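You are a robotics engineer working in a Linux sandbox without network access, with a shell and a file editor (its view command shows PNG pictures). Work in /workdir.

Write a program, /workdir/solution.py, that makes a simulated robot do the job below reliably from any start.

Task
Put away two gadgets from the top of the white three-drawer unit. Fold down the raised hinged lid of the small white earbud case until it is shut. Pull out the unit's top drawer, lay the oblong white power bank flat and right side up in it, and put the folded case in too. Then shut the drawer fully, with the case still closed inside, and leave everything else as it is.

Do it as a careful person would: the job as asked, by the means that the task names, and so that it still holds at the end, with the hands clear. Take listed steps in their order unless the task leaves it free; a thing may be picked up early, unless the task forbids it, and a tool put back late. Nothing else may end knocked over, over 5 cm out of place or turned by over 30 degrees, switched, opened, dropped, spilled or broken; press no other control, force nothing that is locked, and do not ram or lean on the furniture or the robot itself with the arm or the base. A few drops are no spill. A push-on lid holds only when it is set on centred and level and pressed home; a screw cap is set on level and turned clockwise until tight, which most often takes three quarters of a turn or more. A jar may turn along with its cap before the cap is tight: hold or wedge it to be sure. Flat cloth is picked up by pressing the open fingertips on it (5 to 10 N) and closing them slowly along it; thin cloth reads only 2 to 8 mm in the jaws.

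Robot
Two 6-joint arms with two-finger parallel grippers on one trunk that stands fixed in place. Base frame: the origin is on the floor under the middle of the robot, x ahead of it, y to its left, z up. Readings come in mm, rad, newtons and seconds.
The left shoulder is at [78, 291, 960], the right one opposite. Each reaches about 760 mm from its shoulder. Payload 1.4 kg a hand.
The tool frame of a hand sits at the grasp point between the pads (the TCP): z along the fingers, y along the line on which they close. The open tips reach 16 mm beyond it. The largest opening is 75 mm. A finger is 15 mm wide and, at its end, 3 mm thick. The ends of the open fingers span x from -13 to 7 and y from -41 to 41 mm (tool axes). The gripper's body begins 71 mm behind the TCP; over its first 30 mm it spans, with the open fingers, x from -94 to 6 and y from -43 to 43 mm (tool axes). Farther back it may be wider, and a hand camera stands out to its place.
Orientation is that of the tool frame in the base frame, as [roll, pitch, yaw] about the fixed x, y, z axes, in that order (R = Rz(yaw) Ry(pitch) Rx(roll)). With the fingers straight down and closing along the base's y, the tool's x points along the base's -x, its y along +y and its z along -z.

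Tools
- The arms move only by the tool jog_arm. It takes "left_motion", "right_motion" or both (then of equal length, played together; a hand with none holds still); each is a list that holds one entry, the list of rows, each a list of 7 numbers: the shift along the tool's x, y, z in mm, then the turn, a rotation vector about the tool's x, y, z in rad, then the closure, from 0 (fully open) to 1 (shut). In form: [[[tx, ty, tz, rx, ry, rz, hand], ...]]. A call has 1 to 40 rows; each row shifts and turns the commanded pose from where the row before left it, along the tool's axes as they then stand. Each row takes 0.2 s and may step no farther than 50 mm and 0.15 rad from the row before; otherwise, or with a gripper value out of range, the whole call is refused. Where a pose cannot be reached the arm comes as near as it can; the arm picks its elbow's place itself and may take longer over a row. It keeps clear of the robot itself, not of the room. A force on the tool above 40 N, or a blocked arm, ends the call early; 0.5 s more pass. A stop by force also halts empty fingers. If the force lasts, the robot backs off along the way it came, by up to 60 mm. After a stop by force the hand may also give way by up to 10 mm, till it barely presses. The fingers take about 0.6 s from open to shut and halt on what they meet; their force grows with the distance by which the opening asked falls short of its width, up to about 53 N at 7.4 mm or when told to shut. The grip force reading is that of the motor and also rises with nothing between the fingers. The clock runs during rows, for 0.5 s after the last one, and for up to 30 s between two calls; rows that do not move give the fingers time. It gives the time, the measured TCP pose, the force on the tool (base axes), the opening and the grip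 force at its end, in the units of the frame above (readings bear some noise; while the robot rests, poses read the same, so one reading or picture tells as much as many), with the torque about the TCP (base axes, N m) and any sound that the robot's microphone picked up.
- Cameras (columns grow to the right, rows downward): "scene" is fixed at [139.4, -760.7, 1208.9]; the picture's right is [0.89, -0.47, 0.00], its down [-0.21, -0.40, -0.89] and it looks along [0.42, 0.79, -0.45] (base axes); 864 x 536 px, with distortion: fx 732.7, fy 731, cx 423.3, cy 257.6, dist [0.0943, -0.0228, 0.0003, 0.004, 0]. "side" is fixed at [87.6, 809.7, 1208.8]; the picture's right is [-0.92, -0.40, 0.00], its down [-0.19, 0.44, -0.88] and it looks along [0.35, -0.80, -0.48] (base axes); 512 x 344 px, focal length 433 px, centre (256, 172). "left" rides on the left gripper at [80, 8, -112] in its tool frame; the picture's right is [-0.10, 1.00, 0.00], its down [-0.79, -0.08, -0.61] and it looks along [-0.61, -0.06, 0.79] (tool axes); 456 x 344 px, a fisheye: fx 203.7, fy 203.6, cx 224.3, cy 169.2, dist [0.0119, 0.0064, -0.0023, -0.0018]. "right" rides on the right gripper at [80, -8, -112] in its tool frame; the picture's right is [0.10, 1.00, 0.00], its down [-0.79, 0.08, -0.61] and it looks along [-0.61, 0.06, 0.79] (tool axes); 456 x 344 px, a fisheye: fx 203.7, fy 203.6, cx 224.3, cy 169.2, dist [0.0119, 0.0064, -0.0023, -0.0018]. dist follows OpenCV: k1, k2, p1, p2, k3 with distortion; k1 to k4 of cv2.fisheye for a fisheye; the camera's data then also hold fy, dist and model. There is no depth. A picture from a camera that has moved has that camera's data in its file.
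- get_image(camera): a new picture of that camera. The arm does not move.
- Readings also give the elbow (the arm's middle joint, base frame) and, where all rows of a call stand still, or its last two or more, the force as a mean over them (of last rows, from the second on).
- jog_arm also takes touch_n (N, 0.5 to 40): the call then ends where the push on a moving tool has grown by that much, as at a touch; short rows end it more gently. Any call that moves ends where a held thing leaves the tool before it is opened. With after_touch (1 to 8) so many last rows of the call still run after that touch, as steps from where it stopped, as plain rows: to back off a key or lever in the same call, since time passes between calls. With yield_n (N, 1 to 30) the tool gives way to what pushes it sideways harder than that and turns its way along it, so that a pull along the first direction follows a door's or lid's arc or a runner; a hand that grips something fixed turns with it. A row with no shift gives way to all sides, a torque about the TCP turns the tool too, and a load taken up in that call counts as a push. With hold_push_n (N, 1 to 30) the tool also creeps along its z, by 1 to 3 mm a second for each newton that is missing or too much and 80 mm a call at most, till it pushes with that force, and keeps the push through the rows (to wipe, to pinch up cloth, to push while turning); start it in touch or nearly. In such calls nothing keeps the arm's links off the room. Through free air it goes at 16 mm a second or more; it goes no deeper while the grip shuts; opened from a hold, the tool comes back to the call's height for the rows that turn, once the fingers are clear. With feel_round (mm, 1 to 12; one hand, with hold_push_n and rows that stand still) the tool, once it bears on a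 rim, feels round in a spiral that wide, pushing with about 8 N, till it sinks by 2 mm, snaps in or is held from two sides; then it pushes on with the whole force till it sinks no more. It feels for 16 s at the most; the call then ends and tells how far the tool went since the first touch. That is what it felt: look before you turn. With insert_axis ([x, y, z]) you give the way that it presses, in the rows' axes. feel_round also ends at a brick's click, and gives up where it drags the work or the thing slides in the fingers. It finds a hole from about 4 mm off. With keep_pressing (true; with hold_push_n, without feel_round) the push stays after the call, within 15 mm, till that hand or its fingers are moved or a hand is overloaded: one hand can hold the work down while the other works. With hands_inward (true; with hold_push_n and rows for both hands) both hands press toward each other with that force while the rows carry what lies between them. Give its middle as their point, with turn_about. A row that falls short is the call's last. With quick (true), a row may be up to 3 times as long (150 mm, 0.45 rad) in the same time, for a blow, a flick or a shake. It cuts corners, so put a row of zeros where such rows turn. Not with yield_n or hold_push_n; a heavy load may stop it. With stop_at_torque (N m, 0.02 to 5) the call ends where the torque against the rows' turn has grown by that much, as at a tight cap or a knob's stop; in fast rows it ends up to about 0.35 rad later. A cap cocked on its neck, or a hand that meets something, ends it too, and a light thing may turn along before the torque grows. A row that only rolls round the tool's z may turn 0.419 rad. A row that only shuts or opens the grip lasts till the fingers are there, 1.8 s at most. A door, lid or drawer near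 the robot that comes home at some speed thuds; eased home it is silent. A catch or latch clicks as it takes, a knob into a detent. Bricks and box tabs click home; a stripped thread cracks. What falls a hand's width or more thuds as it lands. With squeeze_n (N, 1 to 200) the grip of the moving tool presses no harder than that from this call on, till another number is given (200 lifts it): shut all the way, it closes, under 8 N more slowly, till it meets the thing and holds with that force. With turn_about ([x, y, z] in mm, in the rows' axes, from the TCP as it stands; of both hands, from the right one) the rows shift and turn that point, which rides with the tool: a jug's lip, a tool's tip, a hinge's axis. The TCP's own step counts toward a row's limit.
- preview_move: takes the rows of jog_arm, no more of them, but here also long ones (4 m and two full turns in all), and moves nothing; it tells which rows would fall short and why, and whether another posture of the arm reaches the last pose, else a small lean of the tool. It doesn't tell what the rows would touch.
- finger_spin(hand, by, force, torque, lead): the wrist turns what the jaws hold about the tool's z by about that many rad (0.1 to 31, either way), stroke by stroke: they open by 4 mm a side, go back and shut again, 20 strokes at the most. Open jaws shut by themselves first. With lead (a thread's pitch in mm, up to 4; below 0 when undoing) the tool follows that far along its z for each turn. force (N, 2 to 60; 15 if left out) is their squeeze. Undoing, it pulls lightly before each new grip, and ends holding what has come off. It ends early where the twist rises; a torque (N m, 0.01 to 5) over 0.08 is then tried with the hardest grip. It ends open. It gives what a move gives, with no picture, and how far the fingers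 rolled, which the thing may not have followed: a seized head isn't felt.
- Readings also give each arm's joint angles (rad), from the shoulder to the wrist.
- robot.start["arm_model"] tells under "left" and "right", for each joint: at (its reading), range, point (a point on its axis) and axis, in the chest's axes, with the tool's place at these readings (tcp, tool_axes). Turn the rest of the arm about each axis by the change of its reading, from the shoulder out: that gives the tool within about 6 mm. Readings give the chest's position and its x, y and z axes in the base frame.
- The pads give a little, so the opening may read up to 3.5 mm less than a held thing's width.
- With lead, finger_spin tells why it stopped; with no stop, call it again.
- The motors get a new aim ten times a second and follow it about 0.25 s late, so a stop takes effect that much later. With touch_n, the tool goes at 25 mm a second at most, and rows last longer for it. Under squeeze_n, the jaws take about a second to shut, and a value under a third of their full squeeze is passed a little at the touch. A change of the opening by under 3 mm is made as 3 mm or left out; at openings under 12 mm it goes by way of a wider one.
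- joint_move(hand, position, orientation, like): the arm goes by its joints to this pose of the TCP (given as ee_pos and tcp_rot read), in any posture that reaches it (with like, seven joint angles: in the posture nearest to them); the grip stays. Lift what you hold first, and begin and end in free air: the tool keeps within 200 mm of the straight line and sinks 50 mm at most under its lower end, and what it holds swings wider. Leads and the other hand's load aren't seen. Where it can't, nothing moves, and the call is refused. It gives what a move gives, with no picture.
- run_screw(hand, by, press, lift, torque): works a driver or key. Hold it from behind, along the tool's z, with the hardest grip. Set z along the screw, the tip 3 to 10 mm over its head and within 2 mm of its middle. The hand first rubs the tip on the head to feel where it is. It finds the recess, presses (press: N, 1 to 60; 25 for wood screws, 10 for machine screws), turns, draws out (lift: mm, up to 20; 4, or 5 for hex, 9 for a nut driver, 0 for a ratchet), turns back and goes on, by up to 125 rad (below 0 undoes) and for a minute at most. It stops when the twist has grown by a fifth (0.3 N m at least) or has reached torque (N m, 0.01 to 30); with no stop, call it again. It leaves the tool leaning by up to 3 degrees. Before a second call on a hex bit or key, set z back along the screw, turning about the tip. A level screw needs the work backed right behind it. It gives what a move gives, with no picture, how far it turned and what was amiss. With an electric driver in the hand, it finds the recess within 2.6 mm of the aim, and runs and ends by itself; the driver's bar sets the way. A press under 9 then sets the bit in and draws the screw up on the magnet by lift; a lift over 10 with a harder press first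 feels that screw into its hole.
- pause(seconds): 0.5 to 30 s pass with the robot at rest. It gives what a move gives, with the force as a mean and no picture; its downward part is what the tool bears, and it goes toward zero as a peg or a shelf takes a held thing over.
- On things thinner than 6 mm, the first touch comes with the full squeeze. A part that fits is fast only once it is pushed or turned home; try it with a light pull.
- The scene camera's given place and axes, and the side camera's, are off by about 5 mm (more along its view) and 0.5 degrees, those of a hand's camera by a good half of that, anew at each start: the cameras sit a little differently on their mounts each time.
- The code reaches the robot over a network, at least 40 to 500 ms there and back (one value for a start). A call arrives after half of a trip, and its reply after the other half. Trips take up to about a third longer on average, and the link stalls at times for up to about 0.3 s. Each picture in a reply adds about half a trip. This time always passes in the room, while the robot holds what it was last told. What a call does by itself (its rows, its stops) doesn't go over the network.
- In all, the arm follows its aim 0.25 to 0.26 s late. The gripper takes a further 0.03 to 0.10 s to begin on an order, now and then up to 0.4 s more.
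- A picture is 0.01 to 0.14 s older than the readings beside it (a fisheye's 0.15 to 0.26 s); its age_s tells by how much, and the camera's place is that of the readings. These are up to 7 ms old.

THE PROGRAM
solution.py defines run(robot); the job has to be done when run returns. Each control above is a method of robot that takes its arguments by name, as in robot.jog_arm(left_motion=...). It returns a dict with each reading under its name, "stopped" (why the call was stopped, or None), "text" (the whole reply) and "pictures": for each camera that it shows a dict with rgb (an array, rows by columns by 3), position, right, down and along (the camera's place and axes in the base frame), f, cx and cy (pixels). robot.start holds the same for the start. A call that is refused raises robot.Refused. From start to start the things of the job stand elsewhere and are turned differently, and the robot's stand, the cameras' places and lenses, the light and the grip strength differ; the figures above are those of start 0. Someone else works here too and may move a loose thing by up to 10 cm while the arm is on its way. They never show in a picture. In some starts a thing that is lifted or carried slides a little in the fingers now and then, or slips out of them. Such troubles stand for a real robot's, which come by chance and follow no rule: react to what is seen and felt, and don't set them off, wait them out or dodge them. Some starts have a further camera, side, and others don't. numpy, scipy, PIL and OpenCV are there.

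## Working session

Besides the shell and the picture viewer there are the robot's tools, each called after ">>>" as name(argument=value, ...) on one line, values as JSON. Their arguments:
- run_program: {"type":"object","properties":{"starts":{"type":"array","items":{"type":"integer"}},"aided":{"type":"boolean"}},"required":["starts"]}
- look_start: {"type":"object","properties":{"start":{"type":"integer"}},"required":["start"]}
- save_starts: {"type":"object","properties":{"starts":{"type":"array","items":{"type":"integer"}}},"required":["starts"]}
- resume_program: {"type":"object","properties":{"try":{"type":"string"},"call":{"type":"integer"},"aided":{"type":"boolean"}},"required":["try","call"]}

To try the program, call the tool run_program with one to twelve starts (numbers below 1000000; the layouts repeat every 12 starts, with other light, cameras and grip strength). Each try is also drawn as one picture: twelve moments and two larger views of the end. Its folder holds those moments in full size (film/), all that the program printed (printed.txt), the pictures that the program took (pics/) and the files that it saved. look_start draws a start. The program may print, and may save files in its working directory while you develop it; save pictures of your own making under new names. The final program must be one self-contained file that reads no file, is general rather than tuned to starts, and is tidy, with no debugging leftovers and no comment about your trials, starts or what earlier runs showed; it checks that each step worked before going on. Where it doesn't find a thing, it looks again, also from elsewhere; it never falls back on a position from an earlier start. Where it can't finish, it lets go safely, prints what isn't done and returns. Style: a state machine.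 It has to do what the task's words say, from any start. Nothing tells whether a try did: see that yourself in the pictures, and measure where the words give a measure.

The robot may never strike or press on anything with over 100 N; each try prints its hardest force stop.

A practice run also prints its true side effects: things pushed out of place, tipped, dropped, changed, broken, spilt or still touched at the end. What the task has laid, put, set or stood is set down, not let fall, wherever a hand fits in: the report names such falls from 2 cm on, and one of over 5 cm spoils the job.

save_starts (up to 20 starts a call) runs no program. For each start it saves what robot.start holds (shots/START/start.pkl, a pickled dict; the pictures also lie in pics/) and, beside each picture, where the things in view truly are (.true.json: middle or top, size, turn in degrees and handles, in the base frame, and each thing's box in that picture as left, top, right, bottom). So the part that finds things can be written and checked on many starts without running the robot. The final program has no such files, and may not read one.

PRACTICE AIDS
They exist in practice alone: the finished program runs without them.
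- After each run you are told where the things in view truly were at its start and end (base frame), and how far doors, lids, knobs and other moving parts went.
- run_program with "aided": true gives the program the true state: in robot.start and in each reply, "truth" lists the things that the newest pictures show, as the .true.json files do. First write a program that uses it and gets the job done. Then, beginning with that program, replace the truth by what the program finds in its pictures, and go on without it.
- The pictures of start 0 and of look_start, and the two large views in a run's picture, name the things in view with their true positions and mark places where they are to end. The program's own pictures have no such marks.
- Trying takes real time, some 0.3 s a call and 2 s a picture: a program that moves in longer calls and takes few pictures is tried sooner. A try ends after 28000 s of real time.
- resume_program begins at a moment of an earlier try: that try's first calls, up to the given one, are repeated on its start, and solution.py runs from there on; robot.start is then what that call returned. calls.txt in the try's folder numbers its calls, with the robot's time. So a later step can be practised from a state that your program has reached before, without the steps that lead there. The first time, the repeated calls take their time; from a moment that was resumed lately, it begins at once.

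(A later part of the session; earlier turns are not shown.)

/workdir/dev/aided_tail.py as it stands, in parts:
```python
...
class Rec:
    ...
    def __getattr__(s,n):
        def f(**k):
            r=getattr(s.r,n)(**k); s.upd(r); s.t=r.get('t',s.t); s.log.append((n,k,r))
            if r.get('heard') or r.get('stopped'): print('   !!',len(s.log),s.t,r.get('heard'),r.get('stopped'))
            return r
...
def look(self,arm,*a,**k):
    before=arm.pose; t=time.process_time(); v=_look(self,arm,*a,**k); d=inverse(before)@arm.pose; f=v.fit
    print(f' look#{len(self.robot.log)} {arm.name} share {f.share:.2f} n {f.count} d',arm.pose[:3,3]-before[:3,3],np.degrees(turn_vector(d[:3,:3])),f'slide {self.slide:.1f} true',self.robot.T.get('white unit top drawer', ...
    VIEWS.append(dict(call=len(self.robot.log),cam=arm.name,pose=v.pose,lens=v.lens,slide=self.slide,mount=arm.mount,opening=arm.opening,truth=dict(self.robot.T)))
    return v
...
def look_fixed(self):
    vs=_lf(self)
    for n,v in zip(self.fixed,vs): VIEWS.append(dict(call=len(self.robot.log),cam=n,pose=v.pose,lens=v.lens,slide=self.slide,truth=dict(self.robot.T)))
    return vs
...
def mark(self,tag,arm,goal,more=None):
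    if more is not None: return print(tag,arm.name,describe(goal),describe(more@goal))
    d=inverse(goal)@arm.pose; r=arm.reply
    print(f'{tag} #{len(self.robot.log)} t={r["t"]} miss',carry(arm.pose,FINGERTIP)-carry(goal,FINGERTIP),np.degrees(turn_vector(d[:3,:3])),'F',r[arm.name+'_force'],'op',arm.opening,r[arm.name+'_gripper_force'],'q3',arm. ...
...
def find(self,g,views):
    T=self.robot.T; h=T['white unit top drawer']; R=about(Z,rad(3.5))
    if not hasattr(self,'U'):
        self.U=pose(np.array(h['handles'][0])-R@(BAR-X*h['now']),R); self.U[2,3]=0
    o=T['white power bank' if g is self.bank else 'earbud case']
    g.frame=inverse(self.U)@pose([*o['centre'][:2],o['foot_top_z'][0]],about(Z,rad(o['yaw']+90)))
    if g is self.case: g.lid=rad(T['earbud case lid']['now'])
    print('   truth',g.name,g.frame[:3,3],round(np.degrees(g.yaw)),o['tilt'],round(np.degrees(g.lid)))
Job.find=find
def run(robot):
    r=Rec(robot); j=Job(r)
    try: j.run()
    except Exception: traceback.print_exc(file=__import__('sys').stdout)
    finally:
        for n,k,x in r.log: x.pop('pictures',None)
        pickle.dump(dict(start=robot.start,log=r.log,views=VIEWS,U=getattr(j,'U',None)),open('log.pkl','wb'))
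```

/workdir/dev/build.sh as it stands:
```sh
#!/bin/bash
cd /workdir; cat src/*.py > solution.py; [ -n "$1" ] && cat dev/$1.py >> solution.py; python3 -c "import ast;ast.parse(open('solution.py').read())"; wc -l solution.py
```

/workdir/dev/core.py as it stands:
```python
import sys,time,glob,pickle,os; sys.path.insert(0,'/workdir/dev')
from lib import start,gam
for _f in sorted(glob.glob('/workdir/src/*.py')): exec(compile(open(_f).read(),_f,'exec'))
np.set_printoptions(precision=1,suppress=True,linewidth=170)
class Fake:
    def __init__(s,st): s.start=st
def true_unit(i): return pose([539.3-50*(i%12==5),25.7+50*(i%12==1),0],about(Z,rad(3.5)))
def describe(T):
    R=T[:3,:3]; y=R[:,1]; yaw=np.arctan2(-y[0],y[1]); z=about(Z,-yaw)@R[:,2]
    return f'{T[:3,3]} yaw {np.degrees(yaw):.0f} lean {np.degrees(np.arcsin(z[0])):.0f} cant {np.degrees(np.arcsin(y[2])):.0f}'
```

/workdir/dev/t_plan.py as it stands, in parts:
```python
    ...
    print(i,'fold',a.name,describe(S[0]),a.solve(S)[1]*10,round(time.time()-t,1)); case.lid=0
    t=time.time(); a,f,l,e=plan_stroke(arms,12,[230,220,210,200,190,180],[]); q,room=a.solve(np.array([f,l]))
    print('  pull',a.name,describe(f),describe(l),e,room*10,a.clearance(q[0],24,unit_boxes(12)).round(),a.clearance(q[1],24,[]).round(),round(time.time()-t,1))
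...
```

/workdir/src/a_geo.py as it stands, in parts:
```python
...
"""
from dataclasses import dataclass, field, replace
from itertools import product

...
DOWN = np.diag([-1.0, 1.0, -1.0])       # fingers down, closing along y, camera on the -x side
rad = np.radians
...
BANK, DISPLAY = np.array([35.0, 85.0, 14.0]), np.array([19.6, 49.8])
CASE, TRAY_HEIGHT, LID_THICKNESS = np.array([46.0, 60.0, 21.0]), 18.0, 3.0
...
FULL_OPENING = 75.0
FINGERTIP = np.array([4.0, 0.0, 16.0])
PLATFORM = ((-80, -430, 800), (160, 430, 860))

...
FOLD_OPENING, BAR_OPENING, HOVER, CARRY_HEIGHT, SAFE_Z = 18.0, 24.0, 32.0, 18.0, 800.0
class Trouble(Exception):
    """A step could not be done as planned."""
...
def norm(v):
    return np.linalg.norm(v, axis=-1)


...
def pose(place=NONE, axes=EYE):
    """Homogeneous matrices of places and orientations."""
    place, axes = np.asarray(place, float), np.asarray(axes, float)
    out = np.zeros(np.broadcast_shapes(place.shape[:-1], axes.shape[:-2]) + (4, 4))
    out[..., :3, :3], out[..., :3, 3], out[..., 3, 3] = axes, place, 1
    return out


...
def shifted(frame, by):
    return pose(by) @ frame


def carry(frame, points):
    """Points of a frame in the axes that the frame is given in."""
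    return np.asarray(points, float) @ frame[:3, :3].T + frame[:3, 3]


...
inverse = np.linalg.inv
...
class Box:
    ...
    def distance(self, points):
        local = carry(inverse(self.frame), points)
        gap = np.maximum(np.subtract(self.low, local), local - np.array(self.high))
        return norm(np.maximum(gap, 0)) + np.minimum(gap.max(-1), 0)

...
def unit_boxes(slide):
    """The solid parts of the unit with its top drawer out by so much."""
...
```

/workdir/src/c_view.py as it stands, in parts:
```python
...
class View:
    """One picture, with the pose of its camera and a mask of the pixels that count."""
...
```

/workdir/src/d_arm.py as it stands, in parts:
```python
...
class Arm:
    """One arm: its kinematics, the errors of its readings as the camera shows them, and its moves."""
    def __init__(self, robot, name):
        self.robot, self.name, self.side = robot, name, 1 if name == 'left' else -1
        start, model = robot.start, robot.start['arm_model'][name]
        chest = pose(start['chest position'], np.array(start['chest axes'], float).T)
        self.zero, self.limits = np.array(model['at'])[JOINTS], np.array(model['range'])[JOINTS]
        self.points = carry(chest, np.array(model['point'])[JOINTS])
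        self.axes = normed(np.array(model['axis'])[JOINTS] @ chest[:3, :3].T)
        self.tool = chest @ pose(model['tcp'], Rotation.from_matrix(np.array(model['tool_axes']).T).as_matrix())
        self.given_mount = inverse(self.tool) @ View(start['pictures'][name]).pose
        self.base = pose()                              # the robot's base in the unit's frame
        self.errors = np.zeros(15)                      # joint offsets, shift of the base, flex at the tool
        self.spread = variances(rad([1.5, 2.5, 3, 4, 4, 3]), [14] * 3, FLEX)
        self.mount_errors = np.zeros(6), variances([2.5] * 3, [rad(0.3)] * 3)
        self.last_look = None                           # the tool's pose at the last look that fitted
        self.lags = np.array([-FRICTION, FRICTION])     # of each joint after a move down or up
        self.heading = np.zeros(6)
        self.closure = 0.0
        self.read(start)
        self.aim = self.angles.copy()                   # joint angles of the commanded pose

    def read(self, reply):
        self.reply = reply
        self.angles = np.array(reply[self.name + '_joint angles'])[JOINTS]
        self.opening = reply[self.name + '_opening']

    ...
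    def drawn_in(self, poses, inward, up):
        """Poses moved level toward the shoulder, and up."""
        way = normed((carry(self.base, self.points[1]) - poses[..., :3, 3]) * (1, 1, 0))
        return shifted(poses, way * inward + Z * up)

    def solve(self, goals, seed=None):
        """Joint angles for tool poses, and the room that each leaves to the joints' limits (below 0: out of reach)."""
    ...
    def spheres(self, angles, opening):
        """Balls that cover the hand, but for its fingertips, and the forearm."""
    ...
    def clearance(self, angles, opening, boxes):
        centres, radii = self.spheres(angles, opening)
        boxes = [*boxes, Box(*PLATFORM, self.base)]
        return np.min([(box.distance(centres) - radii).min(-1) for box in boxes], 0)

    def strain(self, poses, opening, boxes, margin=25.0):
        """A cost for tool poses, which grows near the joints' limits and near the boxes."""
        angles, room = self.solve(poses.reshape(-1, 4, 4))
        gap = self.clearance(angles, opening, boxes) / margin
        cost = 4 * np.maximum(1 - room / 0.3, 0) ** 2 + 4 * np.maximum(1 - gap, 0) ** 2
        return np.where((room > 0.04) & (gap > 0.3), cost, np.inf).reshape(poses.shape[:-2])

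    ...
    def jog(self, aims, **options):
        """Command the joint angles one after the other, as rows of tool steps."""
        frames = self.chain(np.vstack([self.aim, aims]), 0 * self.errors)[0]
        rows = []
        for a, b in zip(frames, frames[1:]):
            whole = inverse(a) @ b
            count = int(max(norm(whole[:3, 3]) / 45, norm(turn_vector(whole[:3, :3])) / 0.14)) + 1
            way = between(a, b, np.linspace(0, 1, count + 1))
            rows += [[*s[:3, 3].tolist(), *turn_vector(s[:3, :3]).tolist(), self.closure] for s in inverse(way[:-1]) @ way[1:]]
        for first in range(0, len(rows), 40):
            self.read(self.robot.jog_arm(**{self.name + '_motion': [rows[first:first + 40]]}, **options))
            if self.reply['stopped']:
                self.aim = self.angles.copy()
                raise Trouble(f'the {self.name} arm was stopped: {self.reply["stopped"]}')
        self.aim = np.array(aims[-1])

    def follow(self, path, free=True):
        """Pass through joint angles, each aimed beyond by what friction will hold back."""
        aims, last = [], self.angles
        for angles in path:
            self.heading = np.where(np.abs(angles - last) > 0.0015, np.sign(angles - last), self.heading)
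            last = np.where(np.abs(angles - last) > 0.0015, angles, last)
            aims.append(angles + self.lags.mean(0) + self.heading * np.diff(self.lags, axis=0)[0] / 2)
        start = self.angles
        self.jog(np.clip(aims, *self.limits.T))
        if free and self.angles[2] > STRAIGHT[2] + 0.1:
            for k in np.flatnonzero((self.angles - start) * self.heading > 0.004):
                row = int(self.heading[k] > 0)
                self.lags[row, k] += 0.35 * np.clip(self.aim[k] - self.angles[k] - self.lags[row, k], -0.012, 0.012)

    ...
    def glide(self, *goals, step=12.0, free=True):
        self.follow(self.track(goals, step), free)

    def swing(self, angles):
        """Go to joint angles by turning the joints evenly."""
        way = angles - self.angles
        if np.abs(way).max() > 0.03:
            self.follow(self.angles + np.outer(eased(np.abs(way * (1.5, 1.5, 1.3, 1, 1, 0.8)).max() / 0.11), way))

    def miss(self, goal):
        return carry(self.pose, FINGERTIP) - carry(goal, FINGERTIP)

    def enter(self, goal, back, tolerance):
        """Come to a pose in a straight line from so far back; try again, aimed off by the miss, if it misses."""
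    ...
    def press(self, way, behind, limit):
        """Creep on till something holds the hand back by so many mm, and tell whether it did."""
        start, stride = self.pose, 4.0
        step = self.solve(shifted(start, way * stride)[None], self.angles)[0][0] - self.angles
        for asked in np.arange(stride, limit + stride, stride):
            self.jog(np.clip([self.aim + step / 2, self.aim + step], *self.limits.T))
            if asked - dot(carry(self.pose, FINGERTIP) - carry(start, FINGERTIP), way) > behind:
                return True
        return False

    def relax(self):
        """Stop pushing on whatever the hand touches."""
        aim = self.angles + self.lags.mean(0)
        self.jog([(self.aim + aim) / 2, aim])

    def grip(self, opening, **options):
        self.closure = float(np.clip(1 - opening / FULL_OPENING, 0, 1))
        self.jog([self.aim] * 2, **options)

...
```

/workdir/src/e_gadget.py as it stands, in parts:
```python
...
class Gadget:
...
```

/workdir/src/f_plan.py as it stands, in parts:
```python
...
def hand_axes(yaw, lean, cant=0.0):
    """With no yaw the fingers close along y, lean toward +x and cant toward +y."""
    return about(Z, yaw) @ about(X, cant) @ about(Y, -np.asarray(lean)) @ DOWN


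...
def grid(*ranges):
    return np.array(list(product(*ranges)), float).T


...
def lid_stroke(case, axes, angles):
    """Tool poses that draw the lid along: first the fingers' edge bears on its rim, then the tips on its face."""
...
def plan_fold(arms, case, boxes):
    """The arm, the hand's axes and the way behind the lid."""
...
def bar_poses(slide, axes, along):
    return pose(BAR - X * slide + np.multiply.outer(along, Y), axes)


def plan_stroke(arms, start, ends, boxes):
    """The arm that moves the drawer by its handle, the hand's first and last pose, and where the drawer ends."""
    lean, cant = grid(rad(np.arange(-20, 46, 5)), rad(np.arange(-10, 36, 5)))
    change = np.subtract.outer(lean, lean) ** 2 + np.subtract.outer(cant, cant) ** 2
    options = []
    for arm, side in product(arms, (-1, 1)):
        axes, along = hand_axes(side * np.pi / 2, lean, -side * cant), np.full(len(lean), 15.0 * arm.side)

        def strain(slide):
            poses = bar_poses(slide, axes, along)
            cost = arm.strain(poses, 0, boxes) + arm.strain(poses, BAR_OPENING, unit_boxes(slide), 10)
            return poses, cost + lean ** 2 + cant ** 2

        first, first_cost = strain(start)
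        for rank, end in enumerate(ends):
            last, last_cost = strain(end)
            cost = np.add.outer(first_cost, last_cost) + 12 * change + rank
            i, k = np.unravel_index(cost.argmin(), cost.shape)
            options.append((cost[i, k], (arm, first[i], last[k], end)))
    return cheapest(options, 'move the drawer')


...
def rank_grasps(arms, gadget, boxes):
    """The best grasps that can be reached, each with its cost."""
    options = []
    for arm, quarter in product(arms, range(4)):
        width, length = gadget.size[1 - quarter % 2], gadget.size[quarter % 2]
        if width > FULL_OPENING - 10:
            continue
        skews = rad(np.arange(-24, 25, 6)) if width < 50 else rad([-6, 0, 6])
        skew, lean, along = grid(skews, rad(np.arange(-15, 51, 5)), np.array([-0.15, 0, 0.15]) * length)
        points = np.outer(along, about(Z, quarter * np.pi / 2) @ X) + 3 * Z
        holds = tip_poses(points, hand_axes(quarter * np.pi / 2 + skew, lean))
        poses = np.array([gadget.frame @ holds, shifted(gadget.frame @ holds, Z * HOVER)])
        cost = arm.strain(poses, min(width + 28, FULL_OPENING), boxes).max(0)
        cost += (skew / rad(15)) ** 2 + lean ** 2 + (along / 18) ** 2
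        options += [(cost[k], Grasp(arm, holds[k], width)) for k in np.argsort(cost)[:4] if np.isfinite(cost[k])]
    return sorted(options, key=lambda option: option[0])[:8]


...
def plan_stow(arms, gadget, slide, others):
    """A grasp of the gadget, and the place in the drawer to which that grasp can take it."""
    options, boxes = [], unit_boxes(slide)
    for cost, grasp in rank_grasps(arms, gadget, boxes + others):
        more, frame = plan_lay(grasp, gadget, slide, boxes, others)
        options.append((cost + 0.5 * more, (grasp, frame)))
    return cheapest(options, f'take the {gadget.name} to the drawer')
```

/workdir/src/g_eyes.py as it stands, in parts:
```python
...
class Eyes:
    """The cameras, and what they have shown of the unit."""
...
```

```bash
cd /workdir; python3 - <<'E'
p='src/a_geo.py'; s=open(p).read()
s=s.replace("PLATFORM = ((-80, -430, 800), (160, 430, 860))","PLATFORM = ((-95, -445, 785), (175, 445, 875))      # with the margin that the robot keeps to it")
s=s.replace("from itertools import product","from enum import Enum, auto\nfrom itertools import product")
s=s.replace("from dataclasses import dataclass, field, replace","from collections import Counter\nfrom dataclasses import dataclass, field, replace")
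open(p,'w').write(s)

p='src/d_arm.py'; s=open(p).read()
s=s.replace('''            if self.reply['stopped']:
''','''            self.adrift |= any('out of reach' in key for key in self.reply)
            if self.reply['stopped']:
''')
s=s.replace('''        self.closure = 0.0
''','''        self.closure = 0.0
        self.adrift = False                             # a row fell short, so the commanded pose is in doubt
''')
s=s.replace('''        way = angles - self.angles
        if np.abs(way)''','''        if self.adrift:
            self.anchor()
        way = angles - self.angles
        if np.abs(way)''')
s=s.replace('''    def swing(self''','''    def anchor(self):
        """Command the pose that the arm is at, in the robot's own terms."""
        reply, self.aim, self.adrift = self.reply, self.angles.copy(), False
        self.read(self.robot.joint_move(hand=self.name, position=list(reply[self.name + '_ee_pos']),
                                        orientation=list(reply[self.name + '_tcp_rot']),
                                        like=list(reply[self.name + '_joint angles'])))

    def swing(self''')
s=s.replace('''        start, stride = self.pose, 4.0
''','''        start, stride = self.pose, 3.5
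''')
s=s.replace("self.jog(np.clip([self.aim + step / 2, self.aim + step], *self.limits.T))","self.jog(np.clip(self.aim + np.outer((0.25, 0.5, 0.75, 1), step), *self.limits.T))")
s=s.replace("if free and self.angles[2]","if free and not self.adrift and self.angles[2]")
open(p,'w').write(s)

p='src/f_plan.py'; s=open(p).read()
s=s.replace('''            cost = arm.strain(poses, 0, boxes) + arm.strain(poses, BAR_OPENING, unit_boxes(slide), 10)
''','''            cost = arm.strain(np.array([poses, poses @ pose(-Z * 40), poses @ pose(-Z * 80)]), 0, []).max(0)
            cost += arm.strain(poses, BAR_OPENING, unit_boxes(slide), 10)
''')
s=s.replace("def plan_stroke(arms, start, ends, boxes):","def plan_stroke(arms, start, ends):").replace("12 * change + rank","5 * change + rank")
open(p,'w').write(s)
p='dev/t_plan.py'; s=open(p).read(); s=s.replace("180],[])","180])").replace("[0],[])","[0])"); open(p,'w').write(s)
E
cat > src/h_job.py <<'E'


# ---------------------------------------------------------------- the job

class State(Enum):
    FIND_UNIT = auto()
    SURVEY = auto()
    FOLD_LID = auto()
    OPEN_DRAWER = auto()
    PICK = auto()
    LAY = auto()
    SHUT_DRAWER = auto()
    RECOVER = auto()
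    FINISH = auto()
    END = auto()


class Job:
    def __init__(self, robot):
        self.robot = robot
        self.arms = [Arm(robot, name) for name in ('left', 'right')]
        self.eyes = Eyes(robot, self.arms)
        self.bank, self.case = Gadget('power bank', BANK), Gadget('earbud case', CASE, lid=rad(100))
        self.busy = None            # the arm at work; the other one is parked
        self.gadget = None          # the gadget to be stowed next
        self.grasp = None           # how it is held, while it is
        self.place = None           # where it is to go
        self.tries = Counter()

    def run(self):
        state = State.FIND_UNIT
        while state is not State.END:
            self.tries[state] += 1
            if self.tries[state] > 8:
                break
            try:
                state = getattr(self, state.name.lower())()
            except (Trouble, self.robot.Refused) as trouble:
                print(f'{state.name}: {trouble}')
                state = State.RECOVER

    def others(self, gadget=None):
        return [other.box for other in (self.bank, self.case) if other is not gadget and other.frame is not None]

    # getting about

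    def rise(self, arm):
        here = arm.pose
        if here[2, 3] < SAFE_Z - 10:
            arm.glide(shifted(here, Z * (SAFE_Z - here[2, 3])), step=25)

    def park(self, arm):
        self.rise(arm)
        goal = arm.base @ pose(arm.points[1] + (215, 0, -35), DOWN)
        arm.swing(arm.solve(goal[None], arm.angles)[0][0])

    def engage(self, arm):
        """Make room for this arm, and let it learn where it is."""
        if self.busy is not arm:
            self.park(self.arms[arm is self.arms[0]])
            self.busy = arm
        if arm.last_look is None:
            self.overview(arm)

    def travel(self, arm, goal):
        """Go to a pose from above, with the fingers open."""
        self.engage(arm)
        self.rise(arm)
        arm.closure = 0.0
        arm.swing(arm.solve(shifted(goal, Z * max(SAFE_Z - goal[2, 3], 0))[None])[0][0])
        if norm(arm.miss(goal)) > 15:
            arm.glide(goal, step=25)

    def overview(self, arm):
        self.rise(arm)
        goal = pose((-130, 50 * arm.side, 860), hand_axes(-0.25 * arm.side, rad(12)))
        arm.swing(arm.solve(goal[None])[0][0])
        return self.eyes.look(arm)

    def watch(self, arm, gadget, limit):
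        """Look at the gadget again; the plan is off if it has moved by more than the limit."""
        before = carry(gadget.frame, gadget.corners)
        if not self.find(gadget, [self.eyes.look(arm)]):
            raise Trouble(f'the {gadget.name} is not to be seen')
        if norm(carry(gadget.frame, gadget.corners) - before).max() > limit:
            raise Trouble(f'the {gadget.name} is not where it was')

    # states

    def find_unit(self):
        pictures = self.robot.start['pictures']
        self.eyes.find_unit({name: View(pictures[name]) for name in ('scene', 'side') if name in pictures})
        return State.SURVEY

    def survey(self):
        arm = self.busy or self.arms[1]
        if self.busy is None:
            self.park(self.arms[0])
            self.busy = arm
        views = [self.overview(arm), *self.eyes.look_fixed()]
        if self.eyes.slide < 3 and self.bank.laid and self.case.laid:
            return State.FINISH
        for gadget in (self.bank, self.case):
            self.find(gadget, views)
        if self.case.lid > rad(4):
            return State.FOLD_LID
        waiting = [gadget for gadget in (self.bank, self.case) if not gadget.laid]
        if not waiting:
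            return State.SHUT_DRAWER
        if self.eyes.slide < 165:
            return State.OPEN_DRAWER
        self.gadget = waiting[0]
        return State.PICK

    def fold_lid(self):
        case = self.case
        arm, axes = plan_fold(self.arms, case, unit_boxes(self.eyes.slide) + self.others(case))

        def behind():
            return shifted(lid_stroke(case, axes, [case.lid])[0], 9 * case.frame[:3, 0] + 8 * Z)

        self.mark('plan', arm, behind(), pose())
        self.travel(arm, arm.drawn_in(behind(), 25, 45))
        self.watch(arm, case, 20)
        arm.grip(FOLD_OPENING)
        arm.glide(shifted(behind(), Z * 32), shifted(behind(), Z * 22))
        self.watch(arm, case, 8)
        arm.enter(behind(), Z * 18, 4.5)
        self.mark('behind', arm, behind())
        arm.glide(*lid_stroke(case, axes, np.linspace(case.lid, 0, 11)), step=5, free=False)
        self.mark('folded', arm, lid_stroke(case, axes, [0])[0])
        arm.glide(shifted(arm.pose, Z * 35), step=10, free=False)
        arm.grip(FULL_OPENING)
        self.watch(arm, case, 30)
        return State.SURVEY

    def move_drawer(self, ends):
        eyes = self.eyes
        start = eyes.slide
        arm, first, last, end = plan_stroke(self.arms, start, ends)
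        self.mark('plan', arm, first, last @ inverse(first))

        def at_bar(back):
            return shifted(first, X * (start - eyes.slide - 1.5)) @ pose(-Z * back)

        self.travel(arm, at_bar(80))
        eyes.look(arm)
        arm.grip(BAR_OPENING)
        arm.glide(at_bar(32))
        eyes.look(arm)
        self.mark('over bar', arm, at_bar(32))
        arm.enter(at_bar(0), -28 * first[:3, 2], 5)
        self.mark('at bar', arm, at_bar(0))
        arm.grip(0, squeeze_n=12)
        if not 4 < arm.opening < 14:
            raise Trouble('the handle is not in the fingers')
        before = arm.pose
        arm.glide(last, step=9, free=False)
        self.mark('moved', arm, last)
        if end == 0:
            arm.press(X, 9, 60)
        else:
            arm.press(-X, 12, arm.miss(last)[0] - 4)
        self.mark('settled', arm, last)
        arm.relax()
        eyes.slide, eyes.slide_doubt = eyes.slide + before[0, 3] - arm.pose[0, 3], 8.0
        arm.grip(BAR_OPENING)
        arm.glide(arm.pose @ pose(-Z * 60), step=10, free=False)
        arm.grip(FULL_OPENING)
        eyes.look(arm)
        return State.SURVEY

    def open_drawer(self):
        return self.move_drawer([230, 220, 210, 200, 190, 180])

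    def shut_drawer(self):
        return self.move_drawer([0])

    def pick(self):
        gadget = self.gadget
        grasp, self.place = plan_stow(self.arms, gadget, self.eyes.slide, self.others(gadget))
        arm = grasp.arm
        self.mark('plan', arm, grasp.hold, self.place)

        def above(height):
            return shifted(gadget.frame @ grasp.hold, Z * height)

        self.travel(arm, arm.drawn_in(above(70), 25, 0))
        self.watch(arm, gadget, 20)
        arm.grip(grasp.opening)
        arm.glide(above(HOVER + 15), above(HOVER))
        self.watch(arm, gadget, 8)
        self.mark('hover', arm, above(HOVER))
        arm.enter(above(0), Z * (HOVER - 5), 4.5)
        self.mark('at gadget', arm, above(0))
        arm.grip(0, squeeze_n=30)
        self.mark('gripped', arm, above(0))
        if abs(arm.opening - grasp.width + 1) > 5:
            raise Trouble(f'the {gadget.name} is not in the fingers')
        self.grasp = grasp
        arm.glide(shifted(arm.pose, Z * CARRY_HEIGHT), step=6, free=False)
        self.eyes.look(arm)
        return State.LAY

    def lay(self):
        gadget, grasp, eyes = self.gadget, self.grasp, self.eyes
        arm, goal = grasp.arm, self.place @ grasp.hold
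        above = shifted(goal, Z * (arm.pose[2, 3] - goal[2, 3]))
        arm.glide(above, step=15)
        self.mark('above', arm, above)
        eyes.look(arm)
        arm.glide(shifted(goal, Z * 25), step=15)
        eyes.look(arm)
        arm.glide(shifted(goal, Z * 4), step=5, free=False)
        self.mark('down', arm, goal)
        arm.press(-Z, 4, 30)
        self.mark('pressed', arm, goal)
        arm.relax()
        arm.grip(grasp.opening)
        self.grasp = None
        self.mark('released', arm, goal)
        gadget.frame, gadget.laid = self.place, True
        arm.glide(shifted(arm.pose, Z * 50), step=10, free=False)
        arm.grip(FULL_OPENING)
        self.find(gadget, [eyes.look(arm)])
        return State.SURVEY

    def recover(self):
        arm = self.busy
        arm.relax()
        self.grasp = None
        arm.grip(FULL_OPENING)
        self.eyes.look(arm)
        self.rise(arm)
        return State.SURVEY

    def finish(self):
        self.park(self.busy)
        return State.END


def run(robot):
    Job(robot).run()
E
python3 - <<'E'
p='/workdir/dev/aided_tail.py'; s=open(p).read()
s=s.replace("round(np.degrees(g.lid)))\n","round(np.degrees(g.lid)))\n    return True\n")
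s=s.replace("f'{time.process_time()-t:.1f}s')","'|',*[(o['centre'],o['yaw'],o['tilt']) for n,o in self.robot.T.items() if n in('white power bank','earbud case')])").replace("'mount',arm.mount_errors[0][:3],","")
s=s.replace("            if r.get('heard')","            if any('reach' in x for x in r): print('   !! short',len(s.log),[r[x] for x in r if 'reach' in x])\n            if r.get('heard')")
s=s.replace("open('log.pkl','wb'))","open('log.pkl','wb'))\n        print('\\n'*400)")
open(p,'w').write(s)
E
python3 dev/t_plan.py | grep -E "pull|push"; dev/build.sh aided_tail
```

```text
  pull left [-47.6  25.  584.6] yaw -90 lean -5 cant 25 [-245.6   25.   584.6] yaw -90 lean -5 cant 15 210 [4.8 8.1] 9.0 34.0 1.2
  push left [-245.6   25.   584.6] yaw -90 lean -5 cant 15 [-35.6  25.  584.6] yaw -90 lean -5 cant 25 [8.1 4. ] 9.0
  pull left [-47.6  25.  584.6] yaw -90 lean -5 cant 25 [-245.6   25.   584.6] yaw -90 lean -5 cant 15 210 [6.6 8.7] 9.0 35.0 1.7
  push left [-245.6   25.   584.6] yaw -90 lean -5 cant 15 [-35.6  25.  584.6] yaw -90 lean -5 cant 25 [8.7 6.4] 9.0
1149 solution.py
Traceback (most recent call last):
  File "/workdir/dev/t_plan.py", line 8, in <module>
    t=time.time(); a,f,l,e=plan_stroke(arms,12,[230,220,210,200,190,180]); q,room=a.solve(np.array([f,l]))
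                           ~~~~~~~~~~~^^^^^^^^^^^^^^^^^^^^^^^^^^^^^^^^^^^
  File "/workdir/src/f_plan.py", line 75, in plan_stroke
    return cheapest(options, 'move the drawer')
  File "/workdir/src/f_plan.py", line 22, in cheapest
    raise OutOfReach(f'no arm can {what}')
OutOfReach: no arm can move the drawer
```

```bash
cd /workdir; cat > dev/t_x.py <<'E'
exec(open('/workdir/dev/core.py').read())
i=5; r=Fake(start(i)); arms=[Arm(r,n) for n in('left','right')]
for a in arms: a.base=inverse(true_unit(i))
lean,cant,al=grid(rad(np.arange(-40,61,5)),rad(np.arange(-20,41,5)),[-25,0,25])
for slide in(12,150,170,190,210,230):
  for arm,side in product(arms,(-1,1)):
    P=bar_poses(slide,hand_axes(side*np.pi/2,lean,-side*cant),al)
    q,room=arm.solve(P); g=arm.clearance(q,0,[]); q2,room2=arm.solve(P@pose(-Z*40)); g2=arm.clearance(q2,0,[]); 
    c,rr=arm.spheres(q,24); gu=np.min([(b.distance(c)-rr).min(-1) for b in unit_boxes(slide)],0)
    ok=(room>.05)&(room2>.05)&(gu>2); s=np.where(ok,np.minimum(g,g2),-99); K=np.argsort(-s)[:3]
    print(slide,arm.name,side,[(round(s[k]),round(np.degrees(lean[k])),round(np.degrees(cant[k])),int(al[k]),round(gu[k])) for k in K if s[k]>-50])
E
python3 dev/t_x.py
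```

```text
12 left -1 [(145, 5, 15, 25, 3), (145, 10, 15, 25, 3), (144, 0, 15, 25, 3)]
12 left 1 [(90, -25, 30, 25, 4), (74, -25, 35, 25, 7), (71, -20, 35, 25, 12)]
12 right -1 [(111, -25, 30, -25, 4), (95, -25, 35, -25, 7), (91, -20, 35, -25, 12)]
12 right 1 [(144, 35, 15, -25, 2), (142, 30, 15, -25, 2), (141, 25, 15, -25, 3)]
150 left -1 [(42, -10, 15, 0, 2), (41, -10, 15, -25, 2), (41, -10, 15, 25, 2)]
150 left 1 []
150 right -1 []
150 right 1 [(33, -10, 15, -25, 2), (30, -5, 15, -25, 3), (30, -10, 15, 0, 2)]
170 left -1 [(25, -10, 15, -25, 2), (23, -10, 15, 0, 2), (21, -10, 15, 25, 2)]
170 left 1 []
170 right -1 []
170 right 1 [(14, -10, 15, -25, 2), (12, -10, 15, 0, 2), (11, -10, 15, 25, 2)]
190 left -1 [(5, -10, 15, -25, 2), (3, -10, 15, 0, 2), (2, -10, 15, 25, 2)]
190 left 1 []
190 right -1 []
190 right 1 [(-6, -10, 15, -25, 2), (-7, -10, 15, 0, 2), (-9, -10, 15, 25, 2)]
210 left -1 [(-15, -10, 15, -25, 2), (-17, -10, 15, 0, 2), (-18, -10, 15, 25, 2)]
210 left 1 []
210 right -1 []
210 right 1 [(-26, -10, 15, -25, 2), (-27, -10, 15, 0, 2), (-28, -5, 15, -25, 3)]
230 left -1 [(-35, -10, 15, -25, 2), (-37, -10, 15, 0, 2), (-38, -10, 15, 25, 2)]
230 left 1 []
230 right -1 []
230 right 1 [(-46, -10, 15, -25, 2), (-47, -10, 15, 0, 2), (-48, -5, 15, -25, 3)]
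```

```bash
cd /workdir; python3 - <<'E'
p='src/d_arm.py'; s=open(p).read()
s=s.replace("Box(*PLATFORM, self.base)]","Box(*PLATFORM, shifted(self.base, self.errors[6:9]))]")
open(p,'w').write(s)
p='src/f_plan.py'; s=open(p).read()
s=s.replace("unit_boxes(slide), 10)","unit_boxes(slide), 6)")
s=s.replace("np.full(len(lean), 15.0 * arm.side)","np.zeros(len(lean))")
open(p,'w').write(s)
p='src/h_job.py'; s=open(p).read()
s=s.replace("[230, 220, 210, 200, 190, 180]","range(230, 150, -10)").replace("slide < 165","slide < 150")
open(p,'w').write(s)
p='dev/t_plan.py'; s=open(p).read(); s=s.replace("[230,220,210,200,190,180]","range(230,150,-10)"); open(p,'w').write(s)
E
python3 dev/t_plan.py | grep -E "pull|push|lay"; dev/build.sh aided_tail
```

```text
  pull left [-47.6  10.  584.6] yaw -90 lean 0 cant 20 [-245.6   10.   584.6] yaw -90 lean -5 cant 15 210 [4.3 7.9] 6.0 34.0 1.7
  push left [-245.6   10.   584.6] yaw -90 lean -5 cant 15 [-35.6  10.  584.6] yaw -90 lean 0 cant 20 [7.9 3.4] 6.0
   lay left [-1.5  7.1 17.8] yaw -78 lean 40 cant 0 [-105.  -30.  464.] [-106.5  -22.9  481.8] yaw -78 lean 40 cant 0 [3.8] [31.4] 1.0
   lay right [-5.9  0.  18.4] yaw -0 lean 35 cant 0 [-105.   60.  464.] [-106.5   54.3  482.4] yaw 75 lean 35 cant 0 [2.6] [34.7] 1.2
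  pull left [-47.6  10.  584.6] yaw -90 lean -10 cant 20 [-255.6   10.   584.6] yaw -90 lean -10 cant 15 220 [4.2 8.2] 6.0 32.0 2.4
  push left [-255.6   10.   584.6] yaw -90 lean -10 cant 15 [-35.6  10.  584.6] yaw -90 lean -10 cant 20 [8.2 3.3] 6.0
   lay left [-1.5  7.1 17.8] yaw -78 lean 40 cant 0 [-110.  -30.  464.] [-111.5  -22.9  481.8] yaw -78 lean 40 cant 0 [4.2] [31.4] 1.6
   lay left [-7.2  0.  17.8] yaw -0 lean 40 cant 0 [-85.  90. 464.] [-88.6  83.7 481.8] yaw 60 lean 40 cant 0 [3.5] [31.4] 1.6
  pull left [-47.6  10.  584.6] yaw -90 lean -10 cant 20 [-205.6   10.   584.6] yaw -90 lean -10 cant 15 170 [4.2 7.5] 6.0 29.0 2.4
  push left [-205.6   10.   584.6] yaw -90 lean -10 cant 15 [-35.6  10.  584.6] yaw -90 lean -10 cant 20 [7.5 3.4] 6.0
   lay left [ 0.   5.9 18.4] yaw -90 lean 35 cant 0 [-85. -60. 464.] [-86.5 -54.3 482.4] yaw -75 lean 35 cant 0 [3.9] [21.5] 1.4
   lay right [-0.  -5.9 18.4] yaw 90 lean 35 cant 0 [-85.  90. 464.] [-86.5  84.3 482.4] yaw 75 lean 35 cant 0 [2.7] [18.3] 1.5
1149 solution.py
```

```bash
cd /workdir; python3 - <<'E'
p='src/f_plan.py'; s=open(p).read()
s=s.replace('''        cost += (skew / rad(15)) ** 2''','''        cost += 1.5 * np.abs(poses[0, :, 0, 1])
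        cost += (skew / rad(15)) ** 2''')
open(p,'w').write(s)
E
python3 dev/t_plan.py | grep -E "lay"; dev/build.sh aided_tail
```

```text
   lay left [-1.5  7.1 17.8] yaw -78 lean 40 cant 0 [-105.  -30.  464.] [-106.5  -22.9  481.8] yaw -78 lean 40 cant 0 [3.8] [31.4] 1.0
   lay right [-5.9  0.  18.4] yaw -0 lean 35 cant 0 [-105.   60.  464.] [-106.5   54.3  482.4] yaw 75 lean 35 cant 0 [2.6] [34.7] 1.2
   lay left [-1.5  7.1 17.8] yaw -78 lean 40 cant 0 [-110.  -30.  464.] [-111.5  -22.9  481.8] yaw -78 lean 40 cant 0 [4.2] [31.4] 1.7
   lay left [-7.2  0.  17.8] yaw -0 lean 40 cant 0 [-85.  90. 464.] [-88.6  83.7 481.8] yaw 60 lean 40 cant 0 [3.5] [31.4] 1.6
   lay left [ 0.   5.9 18.4] yaw -90 lean 35 cant 0 [-85. -60. 464.] [-86.5 -54.3 482.4] yaw -75 lean 35 cant 0 [3.9] [21.5] 1.5
1150 solution.py
Traceback (most recent call last):
  File "/workdir/dev/t_plan.py", line 15, in <module>
    k,F=plan_stow(arms,g,e,o+others); q,room=k.arm.solve((F@k.hold)[None])
        ~~~~~~~~~^^^^^^^^^^^^^^^^^^^
  File "/workdir/src/f_plan.py", line 130, in plan_stow
    return cheapest(options, f'take the {gadget.name} to the drawer')
  File "/workdir/src/f_plan.py", line 22, in cheapest
    raise OutOfReach(f'no arm can {what}')
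OutOfReach: no arm can take the case to the drawer
```

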